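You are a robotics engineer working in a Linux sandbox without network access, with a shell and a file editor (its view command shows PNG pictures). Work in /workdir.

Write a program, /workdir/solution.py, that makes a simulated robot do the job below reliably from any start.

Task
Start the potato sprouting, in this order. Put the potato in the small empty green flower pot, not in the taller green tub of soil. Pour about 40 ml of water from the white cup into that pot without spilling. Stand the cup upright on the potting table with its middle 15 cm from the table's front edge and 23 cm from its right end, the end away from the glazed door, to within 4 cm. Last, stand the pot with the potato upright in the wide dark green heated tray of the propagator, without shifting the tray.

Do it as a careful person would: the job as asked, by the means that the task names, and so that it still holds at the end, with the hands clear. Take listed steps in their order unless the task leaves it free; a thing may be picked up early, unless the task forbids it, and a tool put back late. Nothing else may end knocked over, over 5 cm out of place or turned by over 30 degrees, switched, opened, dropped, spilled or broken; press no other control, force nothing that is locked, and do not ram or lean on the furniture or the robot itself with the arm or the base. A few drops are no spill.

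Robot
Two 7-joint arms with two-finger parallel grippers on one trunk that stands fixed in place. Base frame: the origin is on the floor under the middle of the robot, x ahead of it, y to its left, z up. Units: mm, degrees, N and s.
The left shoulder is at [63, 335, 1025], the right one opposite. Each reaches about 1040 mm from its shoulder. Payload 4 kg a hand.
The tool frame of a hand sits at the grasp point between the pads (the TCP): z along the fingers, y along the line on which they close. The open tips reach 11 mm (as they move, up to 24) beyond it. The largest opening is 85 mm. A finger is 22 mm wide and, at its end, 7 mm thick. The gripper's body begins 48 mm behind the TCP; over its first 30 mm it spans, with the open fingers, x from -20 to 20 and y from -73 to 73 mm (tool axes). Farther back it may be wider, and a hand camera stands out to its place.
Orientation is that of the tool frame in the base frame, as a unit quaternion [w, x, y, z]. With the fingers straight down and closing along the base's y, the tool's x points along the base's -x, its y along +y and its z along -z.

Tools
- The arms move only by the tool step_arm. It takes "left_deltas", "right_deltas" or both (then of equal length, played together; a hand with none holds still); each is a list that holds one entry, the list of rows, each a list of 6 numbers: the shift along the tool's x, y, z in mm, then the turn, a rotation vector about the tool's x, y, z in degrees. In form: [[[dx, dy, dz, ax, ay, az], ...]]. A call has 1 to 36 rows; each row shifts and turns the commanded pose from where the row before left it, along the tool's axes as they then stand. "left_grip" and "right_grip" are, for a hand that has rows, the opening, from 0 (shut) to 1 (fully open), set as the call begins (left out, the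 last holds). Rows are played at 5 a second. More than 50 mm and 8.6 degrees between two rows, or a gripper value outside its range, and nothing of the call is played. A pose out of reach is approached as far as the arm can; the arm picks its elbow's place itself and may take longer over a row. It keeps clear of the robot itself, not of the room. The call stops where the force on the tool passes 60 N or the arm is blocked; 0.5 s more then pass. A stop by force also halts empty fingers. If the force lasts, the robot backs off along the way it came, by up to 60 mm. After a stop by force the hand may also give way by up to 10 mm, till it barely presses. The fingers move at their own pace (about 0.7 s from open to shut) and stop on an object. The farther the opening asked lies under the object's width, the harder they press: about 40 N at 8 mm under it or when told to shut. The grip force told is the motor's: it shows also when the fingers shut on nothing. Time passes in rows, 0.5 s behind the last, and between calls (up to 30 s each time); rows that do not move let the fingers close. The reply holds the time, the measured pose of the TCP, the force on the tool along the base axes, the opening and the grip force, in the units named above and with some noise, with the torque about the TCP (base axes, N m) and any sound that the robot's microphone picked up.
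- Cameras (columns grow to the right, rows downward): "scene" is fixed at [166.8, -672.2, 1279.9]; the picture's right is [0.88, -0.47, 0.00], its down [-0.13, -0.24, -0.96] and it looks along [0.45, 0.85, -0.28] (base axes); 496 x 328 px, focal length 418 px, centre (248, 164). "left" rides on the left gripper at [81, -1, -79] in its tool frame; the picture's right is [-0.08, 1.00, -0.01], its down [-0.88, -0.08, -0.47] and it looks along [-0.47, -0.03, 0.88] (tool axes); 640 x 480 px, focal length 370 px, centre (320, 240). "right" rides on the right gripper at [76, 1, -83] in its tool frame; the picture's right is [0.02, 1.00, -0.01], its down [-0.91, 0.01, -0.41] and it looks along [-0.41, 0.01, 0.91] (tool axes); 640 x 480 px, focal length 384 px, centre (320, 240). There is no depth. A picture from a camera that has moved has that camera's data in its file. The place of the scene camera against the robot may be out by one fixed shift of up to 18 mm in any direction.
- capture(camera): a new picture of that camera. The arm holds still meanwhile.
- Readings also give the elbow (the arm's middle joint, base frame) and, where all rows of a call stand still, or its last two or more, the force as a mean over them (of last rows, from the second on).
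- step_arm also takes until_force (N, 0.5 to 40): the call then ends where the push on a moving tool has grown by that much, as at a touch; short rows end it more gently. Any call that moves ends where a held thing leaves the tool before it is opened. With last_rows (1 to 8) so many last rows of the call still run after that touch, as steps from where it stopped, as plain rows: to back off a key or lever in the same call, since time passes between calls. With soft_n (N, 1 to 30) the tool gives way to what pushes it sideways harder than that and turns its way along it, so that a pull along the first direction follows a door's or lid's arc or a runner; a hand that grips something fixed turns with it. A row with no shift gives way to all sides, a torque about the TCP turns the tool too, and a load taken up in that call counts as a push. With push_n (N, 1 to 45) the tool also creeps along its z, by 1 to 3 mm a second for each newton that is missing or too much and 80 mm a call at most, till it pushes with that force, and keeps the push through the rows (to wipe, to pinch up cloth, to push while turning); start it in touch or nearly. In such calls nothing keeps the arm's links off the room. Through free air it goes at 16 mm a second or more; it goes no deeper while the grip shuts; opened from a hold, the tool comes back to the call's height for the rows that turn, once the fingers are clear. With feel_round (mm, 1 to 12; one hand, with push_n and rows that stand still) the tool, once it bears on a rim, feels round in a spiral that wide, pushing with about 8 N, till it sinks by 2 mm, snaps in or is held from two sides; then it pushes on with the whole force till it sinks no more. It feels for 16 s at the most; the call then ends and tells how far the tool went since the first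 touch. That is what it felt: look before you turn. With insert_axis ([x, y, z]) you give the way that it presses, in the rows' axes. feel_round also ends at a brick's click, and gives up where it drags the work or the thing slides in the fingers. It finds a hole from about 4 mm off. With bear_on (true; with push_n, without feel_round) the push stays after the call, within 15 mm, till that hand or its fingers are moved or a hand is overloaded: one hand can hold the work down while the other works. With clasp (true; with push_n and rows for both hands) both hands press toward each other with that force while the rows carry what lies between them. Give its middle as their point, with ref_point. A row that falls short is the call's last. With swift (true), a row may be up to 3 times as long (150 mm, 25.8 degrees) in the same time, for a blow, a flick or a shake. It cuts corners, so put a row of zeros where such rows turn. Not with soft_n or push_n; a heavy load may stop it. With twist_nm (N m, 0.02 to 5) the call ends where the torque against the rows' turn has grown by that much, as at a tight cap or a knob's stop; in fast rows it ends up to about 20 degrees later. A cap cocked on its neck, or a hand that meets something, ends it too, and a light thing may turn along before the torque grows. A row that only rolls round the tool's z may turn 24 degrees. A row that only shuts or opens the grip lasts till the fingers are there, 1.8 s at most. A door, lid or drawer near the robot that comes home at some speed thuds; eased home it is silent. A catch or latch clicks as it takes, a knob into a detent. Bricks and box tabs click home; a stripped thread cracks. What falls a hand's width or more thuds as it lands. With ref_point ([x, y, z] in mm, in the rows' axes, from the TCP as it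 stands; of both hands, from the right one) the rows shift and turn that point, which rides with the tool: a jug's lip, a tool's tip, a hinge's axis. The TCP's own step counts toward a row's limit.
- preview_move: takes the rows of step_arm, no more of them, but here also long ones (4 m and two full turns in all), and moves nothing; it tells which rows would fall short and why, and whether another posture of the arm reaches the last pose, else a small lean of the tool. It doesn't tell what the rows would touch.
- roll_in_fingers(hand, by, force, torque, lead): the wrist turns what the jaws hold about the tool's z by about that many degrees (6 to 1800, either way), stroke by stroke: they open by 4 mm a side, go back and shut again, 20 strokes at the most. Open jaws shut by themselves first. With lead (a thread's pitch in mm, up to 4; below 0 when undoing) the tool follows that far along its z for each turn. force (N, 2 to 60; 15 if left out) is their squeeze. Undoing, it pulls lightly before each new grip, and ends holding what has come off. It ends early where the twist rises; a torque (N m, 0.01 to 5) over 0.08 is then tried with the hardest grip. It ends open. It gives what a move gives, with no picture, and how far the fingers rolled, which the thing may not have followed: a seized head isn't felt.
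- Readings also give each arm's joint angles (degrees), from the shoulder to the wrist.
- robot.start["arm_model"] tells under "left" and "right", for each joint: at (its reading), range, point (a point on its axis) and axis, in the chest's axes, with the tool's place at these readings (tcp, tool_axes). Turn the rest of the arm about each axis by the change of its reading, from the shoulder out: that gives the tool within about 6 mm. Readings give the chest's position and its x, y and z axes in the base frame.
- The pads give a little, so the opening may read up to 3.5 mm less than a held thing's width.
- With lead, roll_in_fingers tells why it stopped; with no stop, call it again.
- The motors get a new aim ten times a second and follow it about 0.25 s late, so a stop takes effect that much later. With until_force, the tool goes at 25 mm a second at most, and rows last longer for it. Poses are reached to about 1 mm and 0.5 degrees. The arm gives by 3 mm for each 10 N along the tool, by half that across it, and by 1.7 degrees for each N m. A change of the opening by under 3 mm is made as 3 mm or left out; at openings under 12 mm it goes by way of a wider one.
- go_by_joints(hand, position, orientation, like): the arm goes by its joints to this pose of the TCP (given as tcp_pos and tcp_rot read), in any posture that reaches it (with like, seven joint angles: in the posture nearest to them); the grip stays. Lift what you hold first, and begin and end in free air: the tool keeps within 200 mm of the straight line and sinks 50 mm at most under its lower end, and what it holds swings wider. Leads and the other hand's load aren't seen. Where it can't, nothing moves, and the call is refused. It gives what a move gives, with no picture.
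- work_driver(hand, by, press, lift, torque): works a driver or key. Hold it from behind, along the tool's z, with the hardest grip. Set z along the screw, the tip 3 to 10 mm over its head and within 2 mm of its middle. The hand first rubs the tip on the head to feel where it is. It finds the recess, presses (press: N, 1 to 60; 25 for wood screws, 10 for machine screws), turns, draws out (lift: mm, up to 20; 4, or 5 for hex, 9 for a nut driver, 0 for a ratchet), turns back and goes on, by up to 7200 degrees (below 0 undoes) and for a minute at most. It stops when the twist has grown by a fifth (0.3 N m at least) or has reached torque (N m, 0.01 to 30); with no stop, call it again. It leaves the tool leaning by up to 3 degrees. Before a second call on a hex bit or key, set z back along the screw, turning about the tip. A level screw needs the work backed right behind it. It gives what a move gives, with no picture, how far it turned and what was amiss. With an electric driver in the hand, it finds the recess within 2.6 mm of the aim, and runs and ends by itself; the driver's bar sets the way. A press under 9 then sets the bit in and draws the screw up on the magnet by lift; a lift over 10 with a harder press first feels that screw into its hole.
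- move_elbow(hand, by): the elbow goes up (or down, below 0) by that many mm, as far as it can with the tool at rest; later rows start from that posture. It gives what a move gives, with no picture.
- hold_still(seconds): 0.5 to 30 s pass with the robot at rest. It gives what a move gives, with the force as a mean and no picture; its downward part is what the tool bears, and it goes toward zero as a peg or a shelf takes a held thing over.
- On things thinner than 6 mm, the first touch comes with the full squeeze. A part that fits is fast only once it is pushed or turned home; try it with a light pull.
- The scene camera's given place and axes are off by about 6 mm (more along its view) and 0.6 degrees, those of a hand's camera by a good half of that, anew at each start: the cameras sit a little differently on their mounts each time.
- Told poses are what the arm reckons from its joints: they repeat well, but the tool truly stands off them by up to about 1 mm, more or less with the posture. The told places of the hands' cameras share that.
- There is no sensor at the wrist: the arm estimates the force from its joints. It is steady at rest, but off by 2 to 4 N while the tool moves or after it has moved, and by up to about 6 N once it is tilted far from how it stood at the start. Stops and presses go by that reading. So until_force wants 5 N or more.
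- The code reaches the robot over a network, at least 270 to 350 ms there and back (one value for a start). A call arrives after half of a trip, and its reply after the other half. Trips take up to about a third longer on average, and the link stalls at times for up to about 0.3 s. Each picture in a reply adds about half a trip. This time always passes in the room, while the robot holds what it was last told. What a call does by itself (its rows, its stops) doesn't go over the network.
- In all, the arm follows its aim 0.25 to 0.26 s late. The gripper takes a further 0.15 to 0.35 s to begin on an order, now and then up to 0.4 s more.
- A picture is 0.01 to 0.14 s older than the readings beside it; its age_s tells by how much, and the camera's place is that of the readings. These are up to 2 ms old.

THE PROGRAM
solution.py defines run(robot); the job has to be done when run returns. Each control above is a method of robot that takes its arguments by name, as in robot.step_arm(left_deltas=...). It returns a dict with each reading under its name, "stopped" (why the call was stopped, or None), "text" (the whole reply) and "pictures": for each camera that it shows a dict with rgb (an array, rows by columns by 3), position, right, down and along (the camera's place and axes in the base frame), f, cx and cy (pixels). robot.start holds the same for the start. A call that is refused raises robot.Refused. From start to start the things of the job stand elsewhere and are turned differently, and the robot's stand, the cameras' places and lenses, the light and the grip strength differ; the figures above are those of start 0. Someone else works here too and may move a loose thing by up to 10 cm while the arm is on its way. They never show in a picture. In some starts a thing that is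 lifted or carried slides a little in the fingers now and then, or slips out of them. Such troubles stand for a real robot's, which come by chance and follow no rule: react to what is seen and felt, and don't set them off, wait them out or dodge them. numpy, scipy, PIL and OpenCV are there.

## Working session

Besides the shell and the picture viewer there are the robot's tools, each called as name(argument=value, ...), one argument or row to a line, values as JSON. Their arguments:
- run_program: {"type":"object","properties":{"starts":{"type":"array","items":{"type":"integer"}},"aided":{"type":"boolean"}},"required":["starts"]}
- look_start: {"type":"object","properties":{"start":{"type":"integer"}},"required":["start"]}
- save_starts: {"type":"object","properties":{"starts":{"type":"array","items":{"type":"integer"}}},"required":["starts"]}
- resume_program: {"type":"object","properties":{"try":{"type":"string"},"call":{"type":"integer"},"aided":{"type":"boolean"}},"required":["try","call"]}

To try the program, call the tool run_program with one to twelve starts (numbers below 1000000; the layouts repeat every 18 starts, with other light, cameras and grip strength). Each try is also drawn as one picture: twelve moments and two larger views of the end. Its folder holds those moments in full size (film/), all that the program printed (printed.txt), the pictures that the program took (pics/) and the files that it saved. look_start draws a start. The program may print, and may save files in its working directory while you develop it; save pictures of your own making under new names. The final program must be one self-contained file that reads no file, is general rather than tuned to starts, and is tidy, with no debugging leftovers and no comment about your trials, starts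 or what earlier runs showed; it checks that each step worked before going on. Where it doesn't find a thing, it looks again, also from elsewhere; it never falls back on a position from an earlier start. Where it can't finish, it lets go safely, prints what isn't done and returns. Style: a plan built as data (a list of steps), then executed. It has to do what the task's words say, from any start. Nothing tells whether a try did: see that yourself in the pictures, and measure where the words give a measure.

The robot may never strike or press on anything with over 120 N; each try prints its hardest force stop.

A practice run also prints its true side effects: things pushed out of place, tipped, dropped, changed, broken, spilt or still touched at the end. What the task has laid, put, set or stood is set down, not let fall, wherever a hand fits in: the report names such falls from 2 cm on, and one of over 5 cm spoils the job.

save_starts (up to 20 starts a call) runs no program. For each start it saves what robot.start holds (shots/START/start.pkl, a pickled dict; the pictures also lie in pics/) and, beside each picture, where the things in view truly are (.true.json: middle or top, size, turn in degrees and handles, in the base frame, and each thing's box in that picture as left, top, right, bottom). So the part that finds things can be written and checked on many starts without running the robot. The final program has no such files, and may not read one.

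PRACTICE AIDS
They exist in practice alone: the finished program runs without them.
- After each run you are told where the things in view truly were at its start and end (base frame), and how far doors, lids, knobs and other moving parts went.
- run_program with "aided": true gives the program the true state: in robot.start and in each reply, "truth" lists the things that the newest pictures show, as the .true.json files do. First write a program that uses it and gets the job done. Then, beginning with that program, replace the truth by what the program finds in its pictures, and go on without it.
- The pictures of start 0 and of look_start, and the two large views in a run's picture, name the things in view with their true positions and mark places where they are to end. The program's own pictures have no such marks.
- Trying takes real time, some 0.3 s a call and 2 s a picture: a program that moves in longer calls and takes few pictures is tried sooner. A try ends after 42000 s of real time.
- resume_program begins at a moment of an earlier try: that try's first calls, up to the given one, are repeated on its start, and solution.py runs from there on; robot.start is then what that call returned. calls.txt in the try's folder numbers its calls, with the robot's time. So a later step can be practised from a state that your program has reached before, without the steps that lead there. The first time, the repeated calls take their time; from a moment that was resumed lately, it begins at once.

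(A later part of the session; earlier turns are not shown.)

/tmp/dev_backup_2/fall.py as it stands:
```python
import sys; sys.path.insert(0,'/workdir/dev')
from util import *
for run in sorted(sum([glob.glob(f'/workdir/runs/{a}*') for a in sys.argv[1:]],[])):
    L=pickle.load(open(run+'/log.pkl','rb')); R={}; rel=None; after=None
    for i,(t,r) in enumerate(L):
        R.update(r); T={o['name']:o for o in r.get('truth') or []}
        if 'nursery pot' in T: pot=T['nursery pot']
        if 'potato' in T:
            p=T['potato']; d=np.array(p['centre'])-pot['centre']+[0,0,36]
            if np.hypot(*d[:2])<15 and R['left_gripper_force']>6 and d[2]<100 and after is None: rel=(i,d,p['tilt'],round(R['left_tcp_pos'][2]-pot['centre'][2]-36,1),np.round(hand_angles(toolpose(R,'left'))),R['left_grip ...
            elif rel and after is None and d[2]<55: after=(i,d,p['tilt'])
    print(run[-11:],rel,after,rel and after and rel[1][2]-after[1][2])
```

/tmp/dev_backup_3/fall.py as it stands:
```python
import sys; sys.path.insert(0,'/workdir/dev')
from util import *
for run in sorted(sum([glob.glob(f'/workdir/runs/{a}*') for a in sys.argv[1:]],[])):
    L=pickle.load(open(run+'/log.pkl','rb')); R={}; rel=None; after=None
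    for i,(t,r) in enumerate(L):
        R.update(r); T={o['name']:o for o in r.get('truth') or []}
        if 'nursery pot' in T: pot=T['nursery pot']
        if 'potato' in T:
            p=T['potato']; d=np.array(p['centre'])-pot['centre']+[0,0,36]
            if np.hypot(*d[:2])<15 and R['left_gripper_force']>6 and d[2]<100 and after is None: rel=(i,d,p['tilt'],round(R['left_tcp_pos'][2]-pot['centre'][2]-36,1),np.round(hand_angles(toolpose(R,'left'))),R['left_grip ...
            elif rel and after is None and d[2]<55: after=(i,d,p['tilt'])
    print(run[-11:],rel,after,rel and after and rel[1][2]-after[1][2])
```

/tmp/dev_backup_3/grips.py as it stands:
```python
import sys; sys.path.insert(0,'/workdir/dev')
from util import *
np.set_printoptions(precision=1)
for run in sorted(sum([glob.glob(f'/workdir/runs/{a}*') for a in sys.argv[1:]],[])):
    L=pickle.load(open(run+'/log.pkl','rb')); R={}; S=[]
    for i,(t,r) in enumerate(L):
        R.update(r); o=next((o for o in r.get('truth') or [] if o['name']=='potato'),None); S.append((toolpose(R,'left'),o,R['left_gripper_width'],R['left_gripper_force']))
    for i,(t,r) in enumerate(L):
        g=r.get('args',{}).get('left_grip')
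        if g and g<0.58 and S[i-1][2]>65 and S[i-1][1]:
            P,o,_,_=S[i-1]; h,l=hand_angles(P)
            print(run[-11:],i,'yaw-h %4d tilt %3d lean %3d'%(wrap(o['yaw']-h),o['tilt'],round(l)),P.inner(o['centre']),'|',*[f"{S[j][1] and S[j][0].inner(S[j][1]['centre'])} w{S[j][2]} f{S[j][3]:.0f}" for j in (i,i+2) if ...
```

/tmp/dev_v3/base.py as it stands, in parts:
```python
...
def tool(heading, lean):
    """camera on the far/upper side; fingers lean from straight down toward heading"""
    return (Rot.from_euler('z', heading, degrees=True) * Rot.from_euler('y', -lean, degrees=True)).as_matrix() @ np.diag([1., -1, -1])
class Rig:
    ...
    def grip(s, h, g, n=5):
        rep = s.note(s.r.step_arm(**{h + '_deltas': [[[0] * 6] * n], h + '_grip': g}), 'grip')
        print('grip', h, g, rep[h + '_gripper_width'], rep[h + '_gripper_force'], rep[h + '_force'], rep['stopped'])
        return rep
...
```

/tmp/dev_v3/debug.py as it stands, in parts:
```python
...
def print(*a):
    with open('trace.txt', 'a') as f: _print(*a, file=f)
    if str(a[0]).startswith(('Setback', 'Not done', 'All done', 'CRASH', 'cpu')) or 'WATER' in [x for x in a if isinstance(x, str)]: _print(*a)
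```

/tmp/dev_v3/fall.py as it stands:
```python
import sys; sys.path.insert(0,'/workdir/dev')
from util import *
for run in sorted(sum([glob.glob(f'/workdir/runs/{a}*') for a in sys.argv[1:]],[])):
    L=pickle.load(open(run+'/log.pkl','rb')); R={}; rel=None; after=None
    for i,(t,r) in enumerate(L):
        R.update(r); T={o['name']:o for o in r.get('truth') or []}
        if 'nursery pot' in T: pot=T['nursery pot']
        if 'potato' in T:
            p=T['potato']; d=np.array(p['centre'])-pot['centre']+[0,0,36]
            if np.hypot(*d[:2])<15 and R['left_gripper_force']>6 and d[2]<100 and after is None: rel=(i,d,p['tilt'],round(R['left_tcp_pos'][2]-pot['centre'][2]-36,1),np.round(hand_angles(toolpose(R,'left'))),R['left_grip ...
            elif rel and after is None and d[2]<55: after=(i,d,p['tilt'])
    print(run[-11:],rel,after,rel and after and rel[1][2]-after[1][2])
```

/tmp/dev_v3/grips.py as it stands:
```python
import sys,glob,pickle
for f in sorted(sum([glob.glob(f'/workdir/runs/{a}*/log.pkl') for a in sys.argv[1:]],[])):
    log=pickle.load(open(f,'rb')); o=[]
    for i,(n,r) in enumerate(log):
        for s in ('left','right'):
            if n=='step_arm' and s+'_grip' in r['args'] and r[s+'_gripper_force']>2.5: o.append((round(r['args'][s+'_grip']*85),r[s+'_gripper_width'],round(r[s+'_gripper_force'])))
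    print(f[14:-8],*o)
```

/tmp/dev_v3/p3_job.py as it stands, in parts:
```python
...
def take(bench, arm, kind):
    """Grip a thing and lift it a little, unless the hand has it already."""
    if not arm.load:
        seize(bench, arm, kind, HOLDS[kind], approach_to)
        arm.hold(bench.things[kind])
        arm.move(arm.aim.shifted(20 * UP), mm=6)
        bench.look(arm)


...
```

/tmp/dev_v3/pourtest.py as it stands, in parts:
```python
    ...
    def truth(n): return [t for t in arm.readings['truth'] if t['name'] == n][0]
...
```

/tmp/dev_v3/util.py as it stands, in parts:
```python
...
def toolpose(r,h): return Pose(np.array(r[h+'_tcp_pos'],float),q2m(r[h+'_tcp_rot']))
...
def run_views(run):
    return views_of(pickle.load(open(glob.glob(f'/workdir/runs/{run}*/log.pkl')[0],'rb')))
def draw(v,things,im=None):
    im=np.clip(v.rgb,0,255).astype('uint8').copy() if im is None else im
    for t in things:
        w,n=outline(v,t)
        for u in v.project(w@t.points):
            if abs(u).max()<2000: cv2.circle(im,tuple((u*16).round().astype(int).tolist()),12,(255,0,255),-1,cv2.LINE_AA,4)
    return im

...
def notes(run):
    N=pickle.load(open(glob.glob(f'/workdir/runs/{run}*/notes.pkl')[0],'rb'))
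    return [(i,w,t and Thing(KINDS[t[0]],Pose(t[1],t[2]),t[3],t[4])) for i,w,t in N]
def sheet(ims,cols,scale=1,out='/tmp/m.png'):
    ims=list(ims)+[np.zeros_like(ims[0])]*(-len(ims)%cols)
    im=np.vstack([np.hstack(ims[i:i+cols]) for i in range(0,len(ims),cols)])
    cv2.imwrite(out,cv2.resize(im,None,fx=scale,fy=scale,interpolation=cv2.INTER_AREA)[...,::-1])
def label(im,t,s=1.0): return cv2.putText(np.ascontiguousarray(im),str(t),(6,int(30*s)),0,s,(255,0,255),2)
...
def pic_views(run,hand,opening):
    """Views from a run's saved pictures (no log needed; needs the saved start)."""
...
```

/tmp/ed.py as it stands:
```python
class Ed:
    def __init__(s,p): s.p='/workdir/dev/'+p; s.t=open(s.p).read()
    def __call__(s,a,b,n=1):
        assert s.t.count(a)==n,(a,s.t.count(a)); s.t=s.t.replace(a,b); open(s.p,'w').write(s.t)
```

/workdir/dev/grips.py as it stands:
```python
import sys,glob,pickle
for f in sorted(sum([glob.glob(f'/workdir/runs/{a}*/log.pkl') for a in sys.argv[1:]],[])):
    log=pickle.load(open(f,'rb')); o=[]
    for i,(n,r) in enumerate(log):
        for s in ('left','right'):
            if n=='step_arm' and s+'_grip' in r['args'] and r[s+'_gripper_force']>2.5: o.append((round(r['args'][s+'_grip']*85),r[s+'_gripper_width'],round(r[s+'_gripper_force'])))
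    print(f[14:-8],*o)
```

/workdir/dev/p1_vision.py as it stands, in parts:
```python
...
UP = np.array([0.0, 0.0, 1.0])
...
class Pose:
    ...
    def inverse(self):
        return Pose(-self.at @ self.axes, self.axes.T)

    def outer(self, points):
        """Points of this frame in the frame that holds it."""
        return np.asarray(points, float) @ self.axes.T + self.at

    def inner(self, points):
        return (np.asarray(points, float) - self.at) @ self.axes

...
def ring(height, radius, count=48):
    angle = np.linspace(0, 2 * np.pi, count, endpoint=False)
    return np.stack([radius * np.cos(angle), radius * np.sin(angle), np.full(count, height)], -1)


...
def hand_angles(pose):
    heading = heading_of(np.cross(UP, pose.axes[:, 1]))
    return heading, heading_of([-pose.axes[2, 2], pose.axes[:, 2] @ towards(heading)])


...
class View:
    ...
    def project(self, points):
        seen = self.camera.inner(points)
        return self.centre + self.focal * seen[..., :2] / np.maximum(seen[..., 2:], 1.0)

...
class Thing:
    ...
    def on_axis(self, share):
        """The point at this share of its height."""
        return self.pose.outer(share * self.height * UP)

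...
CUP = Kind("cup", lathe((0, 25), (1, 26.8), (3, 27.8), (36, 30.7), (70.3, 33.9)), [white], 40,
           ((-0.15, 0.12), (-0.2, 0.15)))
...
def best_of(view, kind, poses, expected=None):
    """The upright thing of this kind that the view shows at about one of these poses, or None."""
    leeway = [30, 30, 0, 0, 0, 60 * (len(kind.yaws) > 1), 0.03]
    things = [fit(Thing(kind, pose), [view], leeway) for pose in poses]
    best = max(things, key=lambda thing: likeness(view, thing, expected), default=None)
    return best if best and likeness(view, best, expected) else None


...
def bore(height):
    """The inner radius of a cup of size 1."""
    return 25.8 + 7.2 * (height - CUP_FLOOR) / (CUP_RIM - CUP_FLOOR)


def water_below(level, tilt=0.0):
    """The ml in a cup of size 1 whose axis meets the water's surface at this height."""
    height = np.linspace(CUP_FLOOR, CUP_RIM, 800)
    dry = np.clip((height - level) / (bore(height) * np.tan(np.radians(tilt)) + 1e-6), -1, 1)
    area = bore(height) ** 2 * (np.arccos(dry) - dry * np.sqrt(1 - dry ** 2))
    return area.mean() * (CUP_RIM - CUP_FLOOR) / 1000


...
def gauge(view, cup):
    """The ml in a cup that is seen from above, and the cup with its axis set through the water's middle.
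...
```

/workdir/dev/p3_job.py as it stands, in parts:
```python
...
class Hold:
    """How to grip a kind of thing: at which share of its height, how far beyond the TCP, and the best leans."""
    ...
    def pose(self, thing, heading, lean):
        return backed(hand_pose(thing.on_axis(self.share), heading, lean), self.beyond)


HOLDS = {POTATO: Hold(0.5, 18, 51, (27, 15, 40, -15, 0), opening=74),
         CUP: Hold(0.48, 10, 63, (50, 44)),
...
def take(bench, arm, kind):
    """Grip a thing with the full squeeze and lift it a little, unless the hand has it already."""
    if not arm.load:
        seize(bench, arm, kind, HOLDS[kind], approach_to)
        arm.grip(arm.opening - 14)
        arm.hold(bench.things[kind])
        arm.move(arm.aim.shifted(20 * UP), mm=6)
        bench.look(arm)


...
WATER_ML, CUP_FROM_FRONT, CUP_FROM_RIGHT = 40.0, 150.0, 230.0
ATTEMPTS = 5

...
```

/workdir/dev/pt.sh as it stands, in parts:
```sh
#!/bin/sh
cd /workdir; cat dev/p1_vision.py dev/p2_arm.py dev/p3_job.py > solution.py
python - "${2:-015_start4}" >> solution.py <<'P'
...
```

run_program(
  starts=[1034,1035,1036,1008,1013,316],
  aided=true,
)

```text
start 1034: the program ran to its end; ended at 366 s after 213 calls; force stops 0; side effects: none; picture: runs/067_start1034/film.png
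truly, at the start (base frame, mm): potato middle [375.0, 259.0, 914.0], turned 101.0 degrees; nursery pot middle [419.0, 107.0, 926.0], turned 138.0 degrees; degreaser cup middle [461.0, -68.0, 926.0], turned 59.0 degrees; potting table top top [431.0, 68.0, 891.0], turned -87.0 degrees; propagator tray top [671.0, 78.0, 894.0], turned -87.0 degrees; grow light switch middle [633.0, -53.0, 1233.0], turned to -14.0 degrees (shut -14.0, open 14.0); clay pot middle [450.0, 438.0, 944.0], turned -93.0 degrees; propagator heat dial middle [545.0, 173.0, 916.0], turned to 0.0 degrees (shut 0.0, open 180.0); heated propagator middle [681.0, 79.0, 1068.0], turned -87.0 degrees; tub of potting soil middle [672.0, 471.0, 951.0], turned -128.0 degrees; key safe door middle [744.0, 459.0, 1293.0], turned to 0.0 degrees (shut 0.0, open 110.0)
truly, at the end (base frame, mm): nursery pot middle [669.0, 80.0, 930.0], turned 143.0 degrees; degreaser cup middle [502.0, -198.0, 926.0], turned 16.0 degrees; potting table top top [431.0, 68.0, 891.0], turned -87.0 degrees; propagator tray top [671.0, 78.0, 894.0], turned -87.0 degrees; clay pot middle [450.0, 438.0, 944.0], turned -93.0 degrees; key safe door middle [744.0, 459.0, 1293.0], turned to 0.0 degrees (shut 0.0, open 110.0); tub of potting soil middle [672.0, 471.0, 951.0], turned -128.0 degrees; propagator heat dial middle [545.0, 173.0, 916.0], turned to 0.0 degrees (shut 0.0, open 180.0); grow light switch middle [633.0, -53.0, 1233.0], turned to -14.0 degrees (shut -14.0, open 14.0); garden rag middle [687.0, -297.0, 892.0], its own corners [[596.0, -259.0, 891.0], [596.0, -260.0, 893.0], [774.0, -256.0, 893.0], [774.0, -254.0, 891.0]], 57% lying open; heated propagator middle [681.0, 79.0, 1068.0], turned -87.0 degrees
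truly, parts that move: grow light switch turns from -14 (shut) to 14 (open) degrees: -14 at the start, -14 to -14 on the way, -14 at the end; propagator heat dial turns from 0 (shut) to 180 (open) degrees: 0 at the start, 0 to 0 on the way, 0 at the end; key safe door turns from 0 (shut) to 110 (open) degrees: 0 at the start, 0 to 0 on the way, 0 at the end
cpu 14 #213 t365 water [69.9, 24.2] z [888.4]

start 1035: the program ran to its end; ended at 386 s after 222 calls; force stops 0; side effects: none; picture: runs/067_start1035/film.png
truly, at the start (base frame, mm): potato middle [489.0, 250.0, 920.0], turned -111.0 degrees; nursery pot middle [512.0, 35.0, 932.0], turned 41.0 degrees; degreaser cup middle [496.0, -144.0, 931.0], turned 49.0 degrees; potting table top top [499.0, -9.0, 896.0], turned -96.0 degrees; propagator tray top [737.0, -34.0, 900.0], turned -96.0 degrees; grow light switch middle [681.0, -158.0, 1238.0], turned to -14.0 degrees (shut -14.0, open 14.0); propagator heat dial middle [627.0, 79.0, 922.0], turned to 0.0 degrees (shut 0.0, open 180.0); clay pot middle [573.0, 375.0, 950.0], turned -126.0 degrees; heated propagator middle [747.0, -35.0, 1074.0], turned -96.0 degrees
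truly, at the end (base frame, mm): potato middle [734.0, -35.0, 932.0], turned -20.0 degrees; nursery pot middle [731.0, -34.0, 936.0], turned 22.0 degrees; degreaser cup middle [531.0, -286.0, 931.0], turned 34.0 degrees; potting table top top [499.0, -9.0, 896.0], turned -96.0 degrees; propagator tray top [737.0, -34.0, 900.0], turned -96.0 degrees; clay pot middle [573.0, 375.0, 950.0], turned -126.0 degrees; grow light switch middle [681.0, -158.0, 1238.0], turned to -14.0 degrees (shut -14.0, open 14.0); garden rag middle [698.0, -407.0, 898.0], its own corners [[613.0, -356.0, 897.0], [614.0, -358.0, 899.0], [790.0, -379.0, 899.0], [791.0, -377.0, 897.0]], 57% lying open; heated propagator plug middle [874.0, -350.0, 1076.0], turned -96.0 degrees; tub of potting soil middle [806.0, 331.0, 956.0], turned -118.0 degrees
truly, parts that move: grow light switch turns from -14 (shut) to 14 (open) degrees: -14 at the start, -14 to -14 on the way, -14 at the end; propagator heat dial turns from 0 (shut) to 180 (open) degrees: 0 at the start, 0 to 0 on the way, 0 at the end; chervil drawer slides from 0 (shut) to 115 (open) mm: 0 at the start, 0 to 0 on the way, 0 at the end; cress drawer slides from 0 (shut) to 115 (open) mm: 0 at the start, 0 to 0 on the way, 0 at the end
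Setback: the potato slipped out of the fingers.
Setback: the potato slipped out of the fingers.
Setback: the potato slipped out of the fingers.
cpu 18 #222 t385 water [56.3, 16.5] z [894.7]

start 1036: the program ran to its end; ended at 281 s after 168 calls; force stops 0; side effects: none; picture: runs/067_start1036/film.png
truly, at the start (base frame, mm): potato middle [517.0, 204.0, 922.0], turned 165.0 degrees; nursery pot middle [480.0, 94.0, 935.0], turned -86.0 degrees; degreaser cup middle [519.0, -45.0, 934.0], turned -109.0 degrees; potting table top top [482.0, 64.0, 899.0], turned -86.0 degrees; propagator tray top [722.0, 81.0, 903.0], turned -86.0 degrees; grow light switch middle [688.0, -52.0, 1241.0], turned to -14.0 degrees (shut -14.0, open 14.0); propagator heat dial middle [593.0, 172.0, 925.0], turned to 0.0 degrees (shut 0.0, open 180.0); clay pot middle [491.0, 435.0, 953.0], turned -67.0 degrees; heated propagator middle [732.0, 81.0, 1076.0], turned -86.0 degrees
truly, at the end (base frame, mm): nursery pot middle [719.0, 80.0, 939.0], turned -104.0 degrees; degreaser cup middle [557.0, -200.0, 934.0], turned -151.0 degrees; potting table top top [482.0, 64.0, 899.0], turned -86.0 degrees; propagator tray top [722.0, 81.0, 903.0], turned -86.0 degrees; clay pot middle [491.0, 435.0, 953.0], turned -67.0 degrees; tub of potting soil middle [726.0, 460.0, 959.0], turned -65.0 degrees; propagator heat dial middle [593.0, 172.0, 925.0], turned to 0.0 degrees (shut 0.0, open 180.0); garden rag middle [748.0, -294.0, 900.0], its own corners [[655.0, -259.0, 899.0], [656.0, -260.0, 901.0], [833.0, -251.0, 901.0], [834.0, -249.0, 899.0]], 57% lying open; heated propagator middle [732.0, 81.0, 1076.0], turned -86.0 degrees; chervil drawer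 middle [869.0, -608.0, 1244.0], slid to 0.0 (shut 0.0, open 115.0); cress drawer middle [869.0, -608.0, 1172.0], slid to 0.0 (shut 0.0, open 115.0)
truly, parts that move: grow light switch turns from -14 (shut) to 14 (open) degrees: -14 at the start, -14 to -14 on the way, -14 at the end; propagator heat dial turns from 0 (shut) to 180 (open) degrees: 0 at the start, 0 to 0 on the way, 0 at the end; chervil drawer slides from 0 (shut) to 115 (open) mm: 0 at the start, 0 to 0 on the way, 0 at the end; cress drawer slides from 0 (shut) to 115 (open) mm: 0 at the start, 0 to 0 on the way, 0 at the end
cpu 13 #168 t280 water [54.2, 17.3] z [896.7]

start 1008: the program ran to its end; ended at 293 s after 167 calls; force stops 0; side effects: none; picture: runs/067_start1008/film.png
truly, at the start (base frame, mm): potato middle [539.0, 281.0, 926.0], turned -36.0 degrees; nursery pot middle [499.0, 46.0, 938.0], turned 30.0 degrees; degreaser cup middle [511.0, -105.0, 938.0], turned 27.0 degrees; potting table top top [512.0, 32.0, 902.0], turned -89.0 degrees; propagator tray top [752.0, 35.0, 906.0], turned -89.0 degrees; grow light switch middle [710.0, -95.0, 1245.0], turned to -14.0 degrees (shut -14.0, open 14.0); propagator heat dial middle [629.0, 134.0, 928.0], turned to 0.0 degrees (shut 0.0, open 180.0); clay pot middle [539.0, 417.0, 956.0], turned -77.0 degrees
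truly, at the end (base frame, mm): nursery pot middle [747.0, 37.0, 942.0], turned 20.0 degrees; degreaser cup middle [574.0, -234.0, 938.0], turned 5.0 degrees; potting table top top [512.0, 32.0, 902.0], turned -89.0 degrees; propagator tray top [752.0, 35.0, 906.0], turned -89.0 degrees; clay pot middle [539.0, 417.0, 956.0], turned -77.0 degrees; key safe door middle [836.0, 413.0, 1305.0], turned to 0.0 degrees (shut 0.0, open 110.0); grow light switch middle [710.0, -95.0, 1245.0], turned to -14.0 degrees (shut -14.0, open 14.0); tub of potting soil middle [769.0, 422.0, 962.0], turned -55.0 degrees; garden rag middle [756.0, -340.0, 904.0], its own corners [[666.0, -300.0, 903.0], [667.0, -301.0, 905.0], [844.0, -302.0, 905.0], [845.0, -300.0, 903.0]], 57% lying open; propagator heat dial middle [629.0, 134.0, 928.0], turned to 0.0 degrees (shut 0.0, open 180.0)
truly, parts that move: grow light switch turns from -14 (shut) to 14 (open) degrees: -14 at the start, -14 to -14 on the way, -14 at the end; propagator heat dial turns from 0 (shut) to 180 (open) degrees: 0 at the start, 0 to 0 on the way, 0 at the end; key safe door turns from 0 (shut) to 110 (open) degrees: 0 at the start, 0 to 0 on the way, 0 at the end
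cpu 14 #167 t292 water [58.6, 12.0] z [901.4]

start 1013: the program ran to its end; ended at 289 s after 162 calls; force stops 0; side effects: none; picture: runs/067_start1013/film.png
truly, at the start (base frame, mm): potato middle [432.0, 265.0, 927.0], turned 0.0 degrees; nursery pot middle [497.0, 87.0, 939.0], turned 154.0 degrees; degreaser cup middle [494.0, -44.0, 938.0], turned -88.0 degrees; potting table top top [489.0, 76.0, 903.0], turned -88.0 degrees; propagator tray top [729.0, 85.0, 907.0], turned -88.0 degrees; grow light switch middle [691.0, -47.0, 1245.0], turned to -14.0 degrees (shut -14.0, open 14.0); propagator heat dial middle [604.0, 180.0, 929.0], turned to 0.0 degrees (shut 0.0, open 180.0); clay pot middle [514.0, 446.0, 957.0], turned -146.0 degrees; heated propagator middle [739.0, 85.0, 1081.0], turned -88.0 degrees
truly, at the end (base frame, mm): nursery pot middle [735.0, 78.0, 943.0], turned 136.0 degrees; degreaser cup middle [555.0, -191.0, 938.0], turned -118.0 degrees; potting table top top [489.0, 76.0, 903.0], turned -88.0 degrees; propagator tray top [729.0, 85.0, 907.0], turned -88.0 degrees; clay pot middle [514.0, 446.0, 957.0], turned -146.0 degrees; key safe door middle [804.0, 465.0, 1306.0], turned to 0.0 degrees (shut 0.0, open 110.0); tub of potting soil middle [730.0, 469.0, 963.0], turned -91.0 degrees; propagator heat dial middle [604.0, 180.0, 929.0], turned to 0.0 degrees (shut 0.0, open 180.0); grow light switch middle [691.0, -47.0, 1245.0], turned to -14.0 degrees (shut -14.0, open 14.0); garden rag middle [743.0, -290.0, 905.0], its own corners [[652.0, -253.0, 904.0], [653.0, -254.0, 906.0], [830.0, -250.0, 906.0], [831.0, -248.0, 904.0]], 57% lying open; heated propagator middle [739.0, 85.0, 1081.0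], turned -88.0 degrees
truly, parts that move: grow light switch turns from -14 (shut) to 14 (open) degrees: -14 at the start, -14 to -14 on the way, -14 at the end; propagator heat dial turns from 0 (shut) to 180 (open) degrees: 0 at the start, 0 to 0 on the way, 0 at the end; key safe door turns from 0 (shut) to 110 (open) degrees: 0 at the start, 0 to 0 on the way, 0 at the end
cpu 14 #162 t288 water [70.7, 31.2] z [900.2]

start 316: the program ran to its end; ended at 336 s after 183 calls; force stops 0; side effects: none; picture: runs/067_start316/film.png
truly, at the start (base frame, mm): potato middle [517.0, 204.0, 922.0], turned 165.0 degrees; nursery pot middle [480.0, 94.0, 935.0], turned -86.0 degrees; degreaser cup middle [519.0, -45.0, 934.0], turned -109.0 degrees; potting table top top [482.0, 64.0, 899.0], turned -86.0 degrees; propagator tray top [722.0, 81.0, 903.0], turned -86.0 degrees; clay pot middle [491.0, 435.0, 953.0], turned -67.0 degrees; propagator heat dial middle [593.0, 172.0, 925.0], turned to 0.0 degrees (shut 0.0, open 180.0); grow light switch middle [688.0, -52.0, 1241.0], turned to -14.0 degrees (shut -14.0, open 14.0); heated propagator middle [732.0, 81.0, 1076.0], turned -86.0 degrees
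truly, at the end (base frame, mm): nursery pot middle [717.0, 79.0, 939.0], turned -102.0 degrees; degreaser cup middle [563.0, -205.0, 934.0], turned -149.0 degrees; potting table top top [482.0, 64.0, 899.0], turned -86.0 degrees; propagator tray top [722.0, 81.0, 903.0], turned -86.0 degrees; clay pot middle [491.0, 435.0, 953.0], turned -67.0 degrees; key safe door middle [785.0, 463.0, 1301.0], turned to 0.0 degrees (shut 0.0, open 110.0); tub of potting soil middle [726.0, 460.0, 959.0], turned -65.0 degrees; propagator heat dial middle [593.0, 172.0, 925.0], turned to 0.0 degrees (shut 0.0, open 180.0); chervil seed tin middle [829.0, -584.0, 1247.0], turned -84.0 degrees; cress seed tin middle [845.0, -577.0, 1175.0], turned -88.0 degrees; grow light switch middle [688.0, -52.0, 1241.0], turned to -14.0 degrees (shut -14.0, open 14.0); garden rag middle [748.0, -294.0, 900.0], its own corners [[655.0, -259.0, 899.0], [656.0, -260.0, 901.0], [833.0, -251.0, 901.0], [834.0, -249.0, 899.0]], 57% lying open; heated propagator middle [732.0, 81.0, 1076.0], turned -86.0 degrees; chervil drawer middle [869.0, -608.0, 1244.0], slid to 0.0 (shut 0.0, open 115.0); cress drawer middle [869.0, -608.0, 1172.0], slid to 0.0 (shut 0.0, open 115.0)
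truly, parts that move: propagator heat dial turns from 0 (shut) to 180 (open) degrees: 0 at the start, 0 to 0 on the way, 0 at the end; grow light switch turns from -14 (shut) to 14 (open) degrees: -14 at the start, -14 to -14 on the way, -14 at the end; chervil drawer slides from 0 (shut) to 115 (open) mm: 0 at the start, 0 to 0 on the way, 0 at the end; cress drawer slides from 0 (shut) to 115 (open) mm: 0 at the start, 0 to 0 on the way, 0 at the end; key safe door turns from 0 (shut) to 110 (open) degrees: 0 at the start, 0 to 0 on the way, 0 at the end
cpu 14 #183 t334 water [57.2, 22.4, 22.6, 16.4] z [896.4]
```

```bash
cd /workdir && python dev/fall.py 067; python dev/grips.py 067; sed -n '/== take/,/Done: put the/p' runs/067_start1035/trace.txt | grep -v "see cup\|see pot " | cut -c1-130 | head -62; for s in 1034 1008 316; do echo; sed -n '/== pour/,/Done: pour/p' runs/067_start$s/trace.txt | cut -c1-80 | grep -v "see " | tr '\n' ';'; done
```

```text
7_start1008 (33, array([ 1., -1., 71.]), 4, 15.2, array([-30.,  -0.]), 52.1) (34, array([ 2.,  0., 32.]), 42) 39.0
7_start1013 (37, array([ 2., -1., 70.]), 48, 16.0, array([-30.,  -0.]), 51.5) (38, array([-2.,  0., 31.]), 45) 39.0
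7_start1034 (33, array([ 2.,  0., 71.]), 18, 18.8, array([-30.,   0.]), 52.5) (34, array([-2.,  2., 33.]), 57) 38.0
7_start1035 (96, array([ 1., -1., 67.]), 10, 15.1, array([-30.,   0.]), 50.0) (97, array([ 1.,  0., 47.]), 27) 20.0
7_start1036 (33, array([ 0.,  0., 74.]), 30, 19.3, array([-30.,   0.]), 54.1) (34, array([-2., -1., 32.]), 38) 42.0
67_start316 (33, array([ 1.,  0., 73.]), 30, 18.8, array([-30.,   0.]), 54.1) (34, array([-2., -1., 32.]), 40) 41.0
067_start1008 (45, 52.5, 39) (38, 52.5, 39) (56, 61.9, 37) (48, 61.9, 37) (67, 72.9, 24) (73, 74.3, 4) (67, 75.6, 38) (62, 75.6, 38) (76, 77.9, 6)
067_start1013 (45, 51.5, 12) (42, 51.5, 20) (38, 51.5, 20) (57, 62.4, 12) (53, 61.9, 19) (48, 61.9, 19) (68, 75.7, 16) (67, 73.3, 14) (64, 72.8, 20) (59, 72.8, 19)
067_start1034 (47, 53.1, 16) (39, 53.1, 26) (57, 62.1, 12) (53, 61.5, 24) (48, 61.5, 25) (68, 75.9, 20) (76, 77.7, 4) (67, 72.0, 12) (64, 71.1, 23) (57, 71.1, 24) (72, 71.7, 23) (66, 72.0, 15)
067_start1035 (45, 52.5, 22) (38, 52.5, 22) (44, 51.2, 21) (37, 51.2, 20) (45, 53.1, 23) (39, 53.1, 22) (45, 52.1, 18) (38, 52.1, 23) (56, 61.9, 13) (53, 61.5, 22) (48, 61.5, 22) (68, 74.3, 15) (67, 75.6, 22) (62, 75.6, 22) (76, 77.3, 3)
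067_start1036 (45, 54.1, 22) (40, 54.1, 23) (56, 62.4, 14) (53, 62.1, 24) (48, 62.1, 24) (68, 73.6, 13) (64, 72.8, 23) (73, 74.0, 6) (67, 76.3, 22) (62, 76.3, 22) (77, 78.4, 3)
067_start316 (45, 54.1, 35) (40, 54.1, 34) (57, 62.0, 32) (48, 62.0, 32) (69, 73.9, 20) (74, 75.2, 3) (67, 76.9, 28) (63, 76.9, 28) (77, 78.9, 5)
#14 t26 == take
#17 t36 at left [471.0, 209.0, 1007.0] [69.0, 27.0] J [18, 24, -24, 93, 36, 78, -121] E 1412
#18 t36 see potato ([488.0, 250.2, 894.7], 1.023, 1.0, 25)
#20 t38 see potato ([488.2, 250.4, 894.7], 1.02, 1.0, 26)
#22 t41 see potato ([488.1, 250.4, 894.7], 1.014, 1.0, 23)
#24 t44 see potato ([487.9, 250.4, 894.7], 1.015, 1.0, 23)
#27 t48 load [-0.0, 0.1, 18.2] [25.9, -0.0, -51.1] 1.0 w 52.5 22.3
#27 t48 == put_in_pot
   #29 ['stopped in row 5 (left hand): the held thing left the tool; the commanded pose is now the measured one']
Setback: the potato slipped out of the fingers.
#32 t60 at left [482.0, 55.0, 1045.0] [-34.0, 25.0] J [-5, 17, -49, 99, 21, 46, -18] E 1429
#34 t60 == take
#37 t68 at left [471.0, 209.0, 1006.0] [68.0, 27.0] J [21, 23, -20, 93, 34, 77, -120] E 1413
#38 t68 see potato ([649.7, 297.6, 894.7], 0.994, 1.0, 20)
#40 t72 at left [646.0, 253.0, 1006.0] [85.0, 27.0] J [16, 46, -13, 51, 34, 93, -111] E 1316
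#41 t72 see potato ([650.8, 299.1, 894.7], 1.011, 1.0, 23)
#43 t74 see potato ([651.1, 299.2, 894.7], 1.011, 1.0, 21)
#45 t77 see potato ([651.1, 299.2, 894.7], 1.001, 0.99, 20)
#47 t80 see potato ([651.0, 299.1, 894.7], 0.997, 0.91, 19)
#50 t84 load [-0.1, -0.2, 18.6] [25.9, 0.1, -51.1] 0.91 w 51.2 19.9
#50 t84 == put_in_pot
   #52 ['stopped in row 7 (left hand): the held thing left the tool; the commanded pose is now the measured one']
Setback: the potato slipped out of the fingers.
#55 t96 at left [482.0, 54.0, 1045.0] [-34.0, 25.0] J [-9, 18, -54, 99, 24, 46, -20] E 1427
#57 t96 == take
#60 t104 at left [646.0, 255.0, 1006.0] [84.0, 27.0] J [16, 46, -10, 52, 33, 92, -110] E 1321
#61 t104 see potato ([638.2, 253.7, 894.7], 1.021, 1.0, 28)
#63 t110 at left [638.0, 254.0, 1017.0] [-64.0, 0.0] J [-12, 48, -52, 53, 36, 92, 38] E 1310
#64 t110 see potato ([637.6, 255.5, 894.7], 1.023, 1.0, 28)
#66 t113 see potato ([637.5, 255.3, 894.7], 1.019, 1.0, 26)
#68 t115 see potato ([637.4, 255.8, 894.7], 1.019, 0.96, 20)
#70 t118 see potato ([637.3, 255.7, 894.7], 1.017, 0.88, 16)
   #72 ['stopped in row 4 (left hand): the held thing left the tool; the commanded pose is now the measured one']
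Setback: the potato slipped out of the fingers.
#75 t130 at left [482.0, 55.0, 1045.0] [-34.0, 25.0] J [-9, 18, -54, 99, 24, 47, -20] E 1426
#77 t130 == take
#80 t137 at left [637.0, 256.0, 1017.0] [-66.0, 0.0] J [-12, 48, -52, 53, 35, 92, 40] E 1311
#81 t137 see potato ([638.4, 263.3, 894.7], 1.023, 1.0, 28)
#83 t139 see potato ([638.3, 263.2, 894.7], 1.02, 1.0, 27)
#85 t142 see potato ([638.7, 263.7, 894.7], 1.017, 0.93, 20)
#87 t145 see potato ([638.9, 263.6, 894.7], 1.018, 0.83, 16)
#90 t149 load [-0.6, -0.7, 18.3] [0.2, 0.1, -57.3] 0.83 w 52.1 22.3
#90 t149 == put_in_pot
#92 t156 at left [511.0, 34.0, 1038.0] [-30.0, 0.0] J [12, 39, -45, 62, 26, 88, -21] E 1355
#93 t156 load [-0.6, -0.7, 18.3] [0.2, 0.1, -57.3] 0.83 w 50.0 18.5
   #95 ["stopped in row 26 (left hand): the force on the tool changed by as much as was asked; the commanded pose now lies on the 
#96 t164 load [-0.6, -0.7, 18.3] [0.2, 0.1, -57.3] 0.83 w 50.0 18.6
#100 t174 at left [484.0, 54.0, 1045.0] [-34.0, 25.0] J [-8, 18, -53, 99, 24, 47, -20] E 1426
#101 t174 see potato ([514.0, 32.6, 894.7], 1.045, 0.87, 59)
Done: put the potato in the pot
#102 t174 == take
#105 t181 at left [434.0, -108.0, 987.0] [-30.0, 50.0] J [52, 22, -13, 116, 96, 29, -117] E 1416
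#116 t194 load [1.6, 0.0, 9.8] [43.7, -0.0, -37.1] 1.0 w 61.5 21.3
#116 t194 == bring_cup
#118 t206 at left [476.0, 129.0, 1032.0] [-83.0, 50.0] J [-34, 24, -40, 107, -44, 54, 108] E 1411
#119 t206 load [1.6, 0.0, 9.8] [43.7, -0.0, -37.1] 1.0 w 61.1 20.5
Done: bring the cup to the pot
#119 t206 == make_room
#119 t206 == steady
#122 t214 at right [519.0, -55.0, 956.0] [94.0, 80.0] J [2, 52, 8, 100, -82, 90, 153] E 1284
Done: steady the pot
#129 t222 == take

#66 t126 == pour;#67 t128 at left [363.0, 200.0, 1024.0] [-75.0, 51.0] J [-86, 38, -92, 128, -18,;#69 t129 load [4.4, -0.1, 10.7] [44.5, 0.9, -36.0] 1.0 w 61.2 22.6;#72 t132 stir 0.0 w 75.9 20.6 F [1.53, -1.7, 0.45] rate 2.4;#74 t135 stir 0.0 w 75.9 20.8 F [1.51, -1.69, 0.43] rate 2.6;#75 t135 water 69.9 tilt 0.3 1.8;#82 t159 load [6.5, 0.5, 10.3] [45.3, -0.1, -35.1] 0.98 w 60.3 26.1;#85 t162 stir 0.001 w 75.9 20.8 F [1.05, -0.91, 0.01] rate 17.8;#87 t165 stir 0.007 w 75.9 21.3 F [1.04, -0.97, 0.0] rate 18.3;#88 t165 water 24.2 tilt 1.6 3.6;Poured: 46 ml, by the level in the cup.;Done: pour the water into the pot;
#64 t119 == pour;#65 t120 at left [441.0, 139.0, 1039.0] [-71.0, 49.0] J [-63, 25, -76, 119, 146,;#67 t121 load [2.2, -0.1, 12.7] [43.0, 1.0, -37.8] 1.0 w 61.5 34.6;#70 t125 stir 0.0 w 72.9 23.4 F [0.89, -1.71, -1.86] rate 2.7;#72 t128 stir 0.0 w 72.9 23.3 F [0.87, -1.76, -1.9] rate 2.6;#73 t128 water 58.6 tilt 0.3 2.6;#80 t151 load [1.1, -0.3, 11.4] [44.8, 1.5, -35.7] 1.0 w 61.5 33.9;#83 t155 stir 0.148 w 72.9 24.9 F [0.37, -0.78, -2.2] rate 11.4;#86 t158 stir 0.205 w 72.9 24.8 F [0.45, -0.73, -2.16] rate 10.9;#89 t162 stir 0.162 w 72.9 24.9 F [0.48, -0.7, -2.11] rate 9.7;#92 t165 stir 0.175 w 72.9 24.3 F [0.48, -0.7, -2.11] rate 10.0;#95 t168 stir 0.214 w 72.9 24.5 F [0.46, -0.7, -2.1] rate 9.7;#96 t168 water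 12.0 tilt 0.4 1.3;Poured: 47 ml, by the level in the cup.;Done: pour the water into the pot;
#66 t127 == pour;#67 t129 at left [422.0, 190.0, 1036.0] [-71.0, 50.0] J [-76, 31, -83, 121, 154,;#68 t129 load [0.2, 0.1, 11.3] [43.8, 0.2, -37.0] 0.98 w 62.0 31.5;#71 t132 stir 0.001 w 73.9 20.5 F [3.28, -2.97, -3.22] rate 2.4;#73 t135 stir 0.003 w 73.9 20.4 F [3.31, -3.0, -3.25] rate 2.4;#74 t135 water 57.2 tilt 0.1 0.6;#81 t159 load [3.3, 0.4, 12.6] [43.5, 0.8, -37.2] 1.0 w 61.1 28.0;#84 t163 stir 0.01 w 73.6 20.9 F [3.44, -2.98, -5.96] rate 2.7;#86 t166 stir 0.005 w 73.6 20.4 F [3.46, -2.97, -5.98] rate 2.8;#87 t166 water 22.4 tilt 0.8 1.7;Poured: 35 ml, by the level in the cup.;#87 t166 == take;#87 t166 == pour;#88 t168 at left [421.0, 193.0, 1035.0] [-71.0, 49.0] J [-146, -19, -111, 121, 1;#90 t170 load [3.3, 0.4, 12.6] [43.5, 0.8, -37.2] 1.0 w 61.1 28.0;#93 t173 stir 0.003 w 73.6 20.9 F [3.56, -2.88, -5.93] rate 2.9;#95 t176 stir 0.013 w 73.6 21.1 F [3.52, -2.9, -5.94] rate 2.8;#96 t176 water 22.6 tilt 0.5 1.8;#103 t197 load [10.8, -0.0, 9.5] [46.3, 0.7, -33.8] 1.0 w 59.1 29.5;#106 t201 stir 0.21 w 73.6 20.6 F [3.52, -3.36, -5.94] rate 5.5;#109 t205 stir 0.001 w 73.6 21.2 F [3.56, -3.37, -5.96] rate 3.0;#111 t208 stir 0.003 w 73.6 21.0 F [3.58, -3.37, -5.94] rate 2.9;#112 t208 water 16.4 tilt 4.0 6.6;Poured: 41 ml, by the level in the cup.;Done: pour the water into the pot;
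```

```bash
cd /workdir && python - <<'E'
import sys; sys.path.insert(0,'/workdir/dev')
from util import *
V=[v for v in run_views('067_start1035') if v.hand=='left' and 20<v.i<95]
L=pickle.load(open('runs/067_start1035/log.pkl','rb')); ims=[]
for v in V:
    p=v.truth.get('potato')
    if p and np.linalg.norm(v.tool.inner(p['centre']))<30:
        print(v.i,v.tool.inner(p['centre']),p['size'],p['yaw'],p['tilt'],np.round(hand_angles(v.tool)),L[v.i][1]['left_gripper_width'],L[v.i][1]['left_gripper_force']); ims.append(label(draw(v,[])[200:,150:500],v.i))
sheet(ims,4,1)
E
```

```text
Traceback (most recent call last):
  File "<stdin>", line 8, in <module>
KeyError: 'left_gripper_width'
```

View /tmp/m.png

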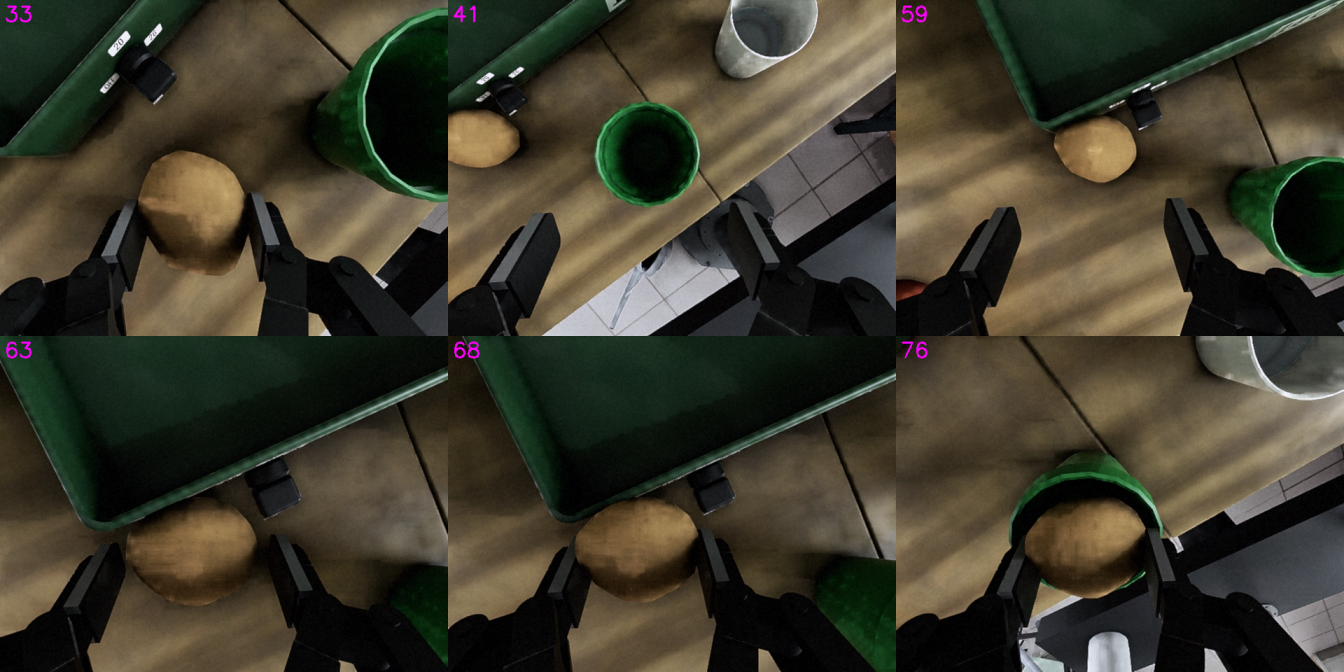

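```bash
cd /workdir && cat > dev/creep.py <<'E'
import sys; sys.path.insert(0,'/workdir/dev')
from util import *
name,side={'cup':('degreaser cup','left'),'potato':('potato','left'),'pot':('nursery pot','right')}[sys.argv[1]]
for run in sorted(sum([glob.glob(f'/workdir/runs/{a}*') for a in sys.argv[2:]],[])):
    L=pickle.load(open(run+'/log.pkl','rb')); R={}; out=[]; last=None
    for i,(t,r) in enumerate(L):
        R.update(r); T={o['name']:o for o in r.get('truth') or []}
        if t=='capture' and side in r['pictures'] and name in T and R[side+'_gripper_force']>6:
            q=toolpose(R,side).inner(T[name]['centre'])
            if np.linalg.norm(q)<35 and (last is None or np.linalg.norm(q-last)>1.3):
                last=q; out.append('#%d t%.0f (%.0f,%.0f) w%.1f F%.0f'%(i,R['clock'],q[0],q[2],R[side+'_gripper_width'],R[side+'_gripper_force']))
    if out: print(run[14:],' | '.join(out))
E
python dev/creep.py cup 034 035 038 042 052 067; echo; python dev/creep.py potato 066 067; echo; python dev/creep.py pot 067
```

```text
034_start5 #54 t90 (3,9) w62.3 F15
034_start8 #42 t80 (1,8) w62.0 F17 | #67 t135 (1,9) w62.0 F16 | #79 t164 (1,8) w62.0 F16
034_start9 #42 t81 (-2,14) w62.4 F27 | #67 t136 (-1,14) w62.4 F26 | #75 t155 (-1,14) w62.4 F26
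035_start10 #48 t80 (1,9) w63.2 F12
035_start11 #48 t82 (1,9) w62.3 F26 | #52 t92 (5,10) w62.1 F20
035_start12 #68 t114 (-0,9) w63.2 F15 | #92 t162 (2,11) w62.4 F13 | #100 t180 (4,11) w61.6 F11
035_start13 #48 t80 (2,10) w61.9 F12
035_start14 #48 t81 (2,10) w62.1 F22 | #64 t106 (4,10) w61.6 F22 | #80 t149 (6,10) w61.1 F20
035_start15 #50 t96 (-0,9) w62.4 F16
035_start16 #48 t80 (0,9) w62.4 F18 | #53 t95 (0,8) w62.0 F17
035_start17 #48 t80 (2,10) w62.0 F21 | #50 t82 (1,9) w62.0 F21 | #52 t89 (4,9) w61.2 F21 | #73 t130 (3,8) w61.2 F21 | #81 t149 (6,8) w60.7 F19
038_start15 #50 t96 (-2,9) w62.8 F15 | #75 t146 (-1,10) w62.8 F15
038_start18 #48 t75 (2,10) w62.6 F15 | #52 t84 (4,12) w61.9 F13 | #100 t178 (5,12) w61.6 F11
038_start19 #48 t82 (1,13) w62.3 F26
038_start20 #73 t119 (3,10) w61.9 F18
038_start21 #48 t77 (1,10) w62.0 F24
038_start24 #48 t79 (0,8) w62.4 F40 | #65 t104 (1,9) w62.4 F40 | #95 t177 (-0,9) w62.4 F38 | #99 t183 (0,8) w62.4 F39
038_start25 #62 t95 (2,8) w62.4 F21 | #67 t109 (3,8) w62.4 F20
042_start205 #48 t80 (4,10) w62.4 F28 | #53 t93 (2,10) w62.4 F28
042_start210 #48 t83 (2,8) w62.4 F16
042_start212 #48 t80 (2,9) w62.3 F17 | #52 t89 (3,10) w61.9 F13
042_start215 #48 t82 (1,20) w62.4 F20 | #52 t91 (2,20) w62.4 F20
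042_start22 #48 t81 (2,9) w62.7 F19
042_start235 #48 t81 (3,9) w62.7 F15 | #52 t90 (3,9) w62.7 F15
042_start239 #48 t80 (1,11) w62.8 F24 | #53 t95 (2,11) w62.8 F23
042_start242 #48 t81 (1,9) w61.5 F20 | #53 t96 (2,10) w61.5 F20
042_start245 #48 t86 (0,10) w62.4 F22
042_start28 #59 t95 (2,8) w62.4 F20 | #63 t104 (2,11) w61.9 F19
052_start1001 #48 t80 (0,9) w63.2 F18 | #52 t89 (1,10) w63.2 F18
052_start300 #48 t87 (2,8) w62.5 F30 | #52 t97 (4,9) w62.0 F28
052_start301 #50 t90 (2,11) w62.0 F14 | #54 t98 (7,9) w60.8 F12
052_start302 #64 t106 (3,11) w61.7 F19 | #68 t115 (3,11) w61.7 F20
052_start303 #62 t103 (1,9) w62.0 F25 | #66 t112 (-0,9) w62.0 F25
052_start304 #48 t80 (2,9) w61.9 F25
052_start305 #48 t87 (2,10) w61.6 F21 | #52 t96 (1,9) w61.6 F20
052_start306 #50 t86 (2,8) w62.3 F22 | #54 t94 (3,9) w62.3 F21
052_start307 #49 t83 (2,8) w62.4 F23 | #53 t93 (3,9) w62.4 F23
052_start308 #48 t86 (0,8) w62.1 F21 | #52 t95 (1,10) w62.1 F20
052_start309 #51 t86 (1,7) w62.7 F18
052_start310 #48 t80 (2,9) w62.9 F22
067_start1008 #49 t92 (1,9) w61.9 F37 | #54 t103 (2,10) w61.5 F34 | #117 t207 (9,9) w59.6 F35
067_start1013 #54 t96 (2,8) w61.9 F19 | #59 t106 (2,9) w61.9 F19 | #111 t200 (3,9) w61.9 F19
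067_start1034 #50 t93 (2,9) w61.5 F24 | #56 t110 (5,8) w61.2 F23 | #82 t159 (7,8) w60.3 F26 | #138 t242 (10,6) w60.0 F24
067_start1035 #113 t190 (3,9) w61.5 F22 | #119 t206 (4,8) w61.1 F20 | #144 t253 (6,6) w60.9 F19 | #177 t309 (7,7) w60.9 F19
067_start1036 #50 t86 (5,9) w62.1 F24 | #55 t97 (3,9) w62.1 F24 | #81 t145 (6,9) w60.9 F21
067_start316 #51 t100 (2,9) w62.0 F32 | #68 t129 (0,11) w62.0 F32 | #81 t159 (3,11) w61.1 F28 | #103 t197 (10,8) w59.1 F30 | #107 t201 (11,8) w59.7 F30

066_start1027 #24 t44 (-1,18) w52.4 F19
066_start1030 #24 t44 (-1,17) w52.8 F33 | #30 t56 (-0,19) w51.5 F36
066_start1034 #24 t47 (3,18) w52.8 F15
066_start1036 #24 t44 (-1,16) w54.1 F24
066_start1041 #24 t44 (1,17) w52.7 F29
066_start1042 #38 t69 (2,17) w51.9 F28
066_start315 #24 t44 (0,16) w52.8 F42 | #30 t57 (1,18) w52.0 F38 | #33 t65 (0,19) w51.2 F36
066_start316 #24 t46 (0,16) w54.1 F35 | #46 t84 (-2,18) w50.2 F34 | #52 t97 (-3,17) w50.2 F34
067_start1008 #24 t47 (1,18) w52.5 F39 | #30 t57 (2,16) w52.1 F38
067_start1013 #28 t51 (2,18) w51.5 F20 | #34 t61 (1,18) w51.5 F21
067_start1034 #24 t47 (3,19) w53.1 F16
067_start1035 #24 t44 (1,18) w52.5 F22 | #47 t80 (0,18) w51.2 F21 | #70 t118 (2,17) w53.1 F23 | #90 t149 (1,18) w52.1 F22 | #93 t156 (2,21) w50.0 F18
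067_start1036 #24 t44 (-1,18) w54.1 F22
067_start316 #24 t46 (0,18) w54.1 F35

067_start1008 #64 t119 (-11,10) w72.9 F24 | #136 t242 (-5,17) w75.6 F38
067_start1013 #69 t122 (-7,12) w75.7 F16 | #131 t238 (-4,13) w72.8 F20
067_start1034 #66 t126 (-8,11) w75.9 F20 | #158 t279 (-4,14) w71.1 F23 | #164 t290 (-11,18) w71.1 F24 | #183 t320 (-12,18) w72.0 F15
067_start1035 #129 t222 (-9,9) w74.3 F15 | #191 t337 (-5,15) w75.6 F22
067_start1036 #66 t114 (-7,11) w72.8 F23 | #137 t233 (-4,14) w76.3 F22
067_start316 #66 t127 (-11,7) w73.9 F20 | #152 t284 (-6,17) w76.9 F28 | #163 t303 (-8,18) w76.6 F34
```

```bash
cd /workdir && python - <<'E'
import sys; sys.path.insert(0,'/tmp')
from ed import Ed
rep=Ed('p3_job.py')
rep("Hold(0.5, 18, 51,","Hold(0.5, 16, 51,")
rep('''    """Grip a thing with the full squeeze and lift it a little, unless the hand has it already."""''','''    """Grip a thing and lift it a little, unless the hand has it already."""''')
rep('''        arm.grip(arm.opening - 14)
''','''        if kind is not CUP:   # the full squeeze would press the tapered cup upward
            arm.grip(arm.opening - 14)
''')
rep("ATTEMPTS = 5","ATTEMPTS = 6")
E
cat > dev/gaugeview.py <<'E'
import sys; sys.path.insert(0,'/workdir/dev')
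from util import *
ims=[]
def show(v,cup,tag):
    ml,c=gauge(v,cup); lev=brentq(lambda h:water_below(h)*cup.size**3-ml,0,70) if ml else 3
    im=draw(v,[cup]); im=cv2.resize(im,None,fx=1.5,fy=1.5)
    for u in v.project(c.pose.outer(lev*UP*c.size)+ring(0,bore(lev)*c.size,24)): cv2.circle(im,tuple(((u+.5)*1.5-.5).round().astype(int).tolist()),1,(255,255,0),-1)
    m=(v.project(cup.on_axis(.8))*1.5).astype(int); im=cv2.getRectSubPix(im,(500,480),(float(m[0]),float(m[1])))
    ims.append(label(im,'%s %.1f s%.3f t%.1f>%.1f'%(tag,ml,cup.size,cup.pose.tilt,c.pose.tilt),.7))
V=pic_views('058_start1035','left',63); cup=best_of(V[62],CUP,[Pose(np.array((496,-144,894.7)))]); rel=V[62].tool.inverse()@cup.pose
for n in (65,86): show(V[n],replace(cup,pose=V[n].tool@rel),'058_1035 %d'%n)
for run in ('067_start1035','067_start1008','067_start1034'):
    V={v.i:v for v in run_views(run)}
    for i,w,t in notes(run):
        if w=='water':
            show(V[i],t,run[-4:]+' %d'%i); T=V[i].truth['degreaser cup']; print(run,i,t.on_axis(.5)-T['centre'],T['tilt'],T['size'])
sheet(ims,4,.8)
E
python dev/gaugeview.py
```

```text
067_start1035 137 [-0.86 -2.3  -2.12] 3 [68.0, 66.0, 70.0]
067_start1035 150 [-0.54 -2.1  -2.07] 2 [68.0, 66.0, 70.0]
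067_start1008 73 [ 0.36 -2.45 -1.97] 3 [68.0, 66.0, 70.0]
067_start1008 96 [ 0.17 -0.54 -1.57] 1 [68.0, 66.0, 70.0]
067_start1034 75 [ 0.27 -1.32 -1.9 ] 3 [68.0, 66.0, 70.0]
067_start1034 88 [-0.14 -1.63 -1.69] 4 [68.0, 66.0, 70.0]
```

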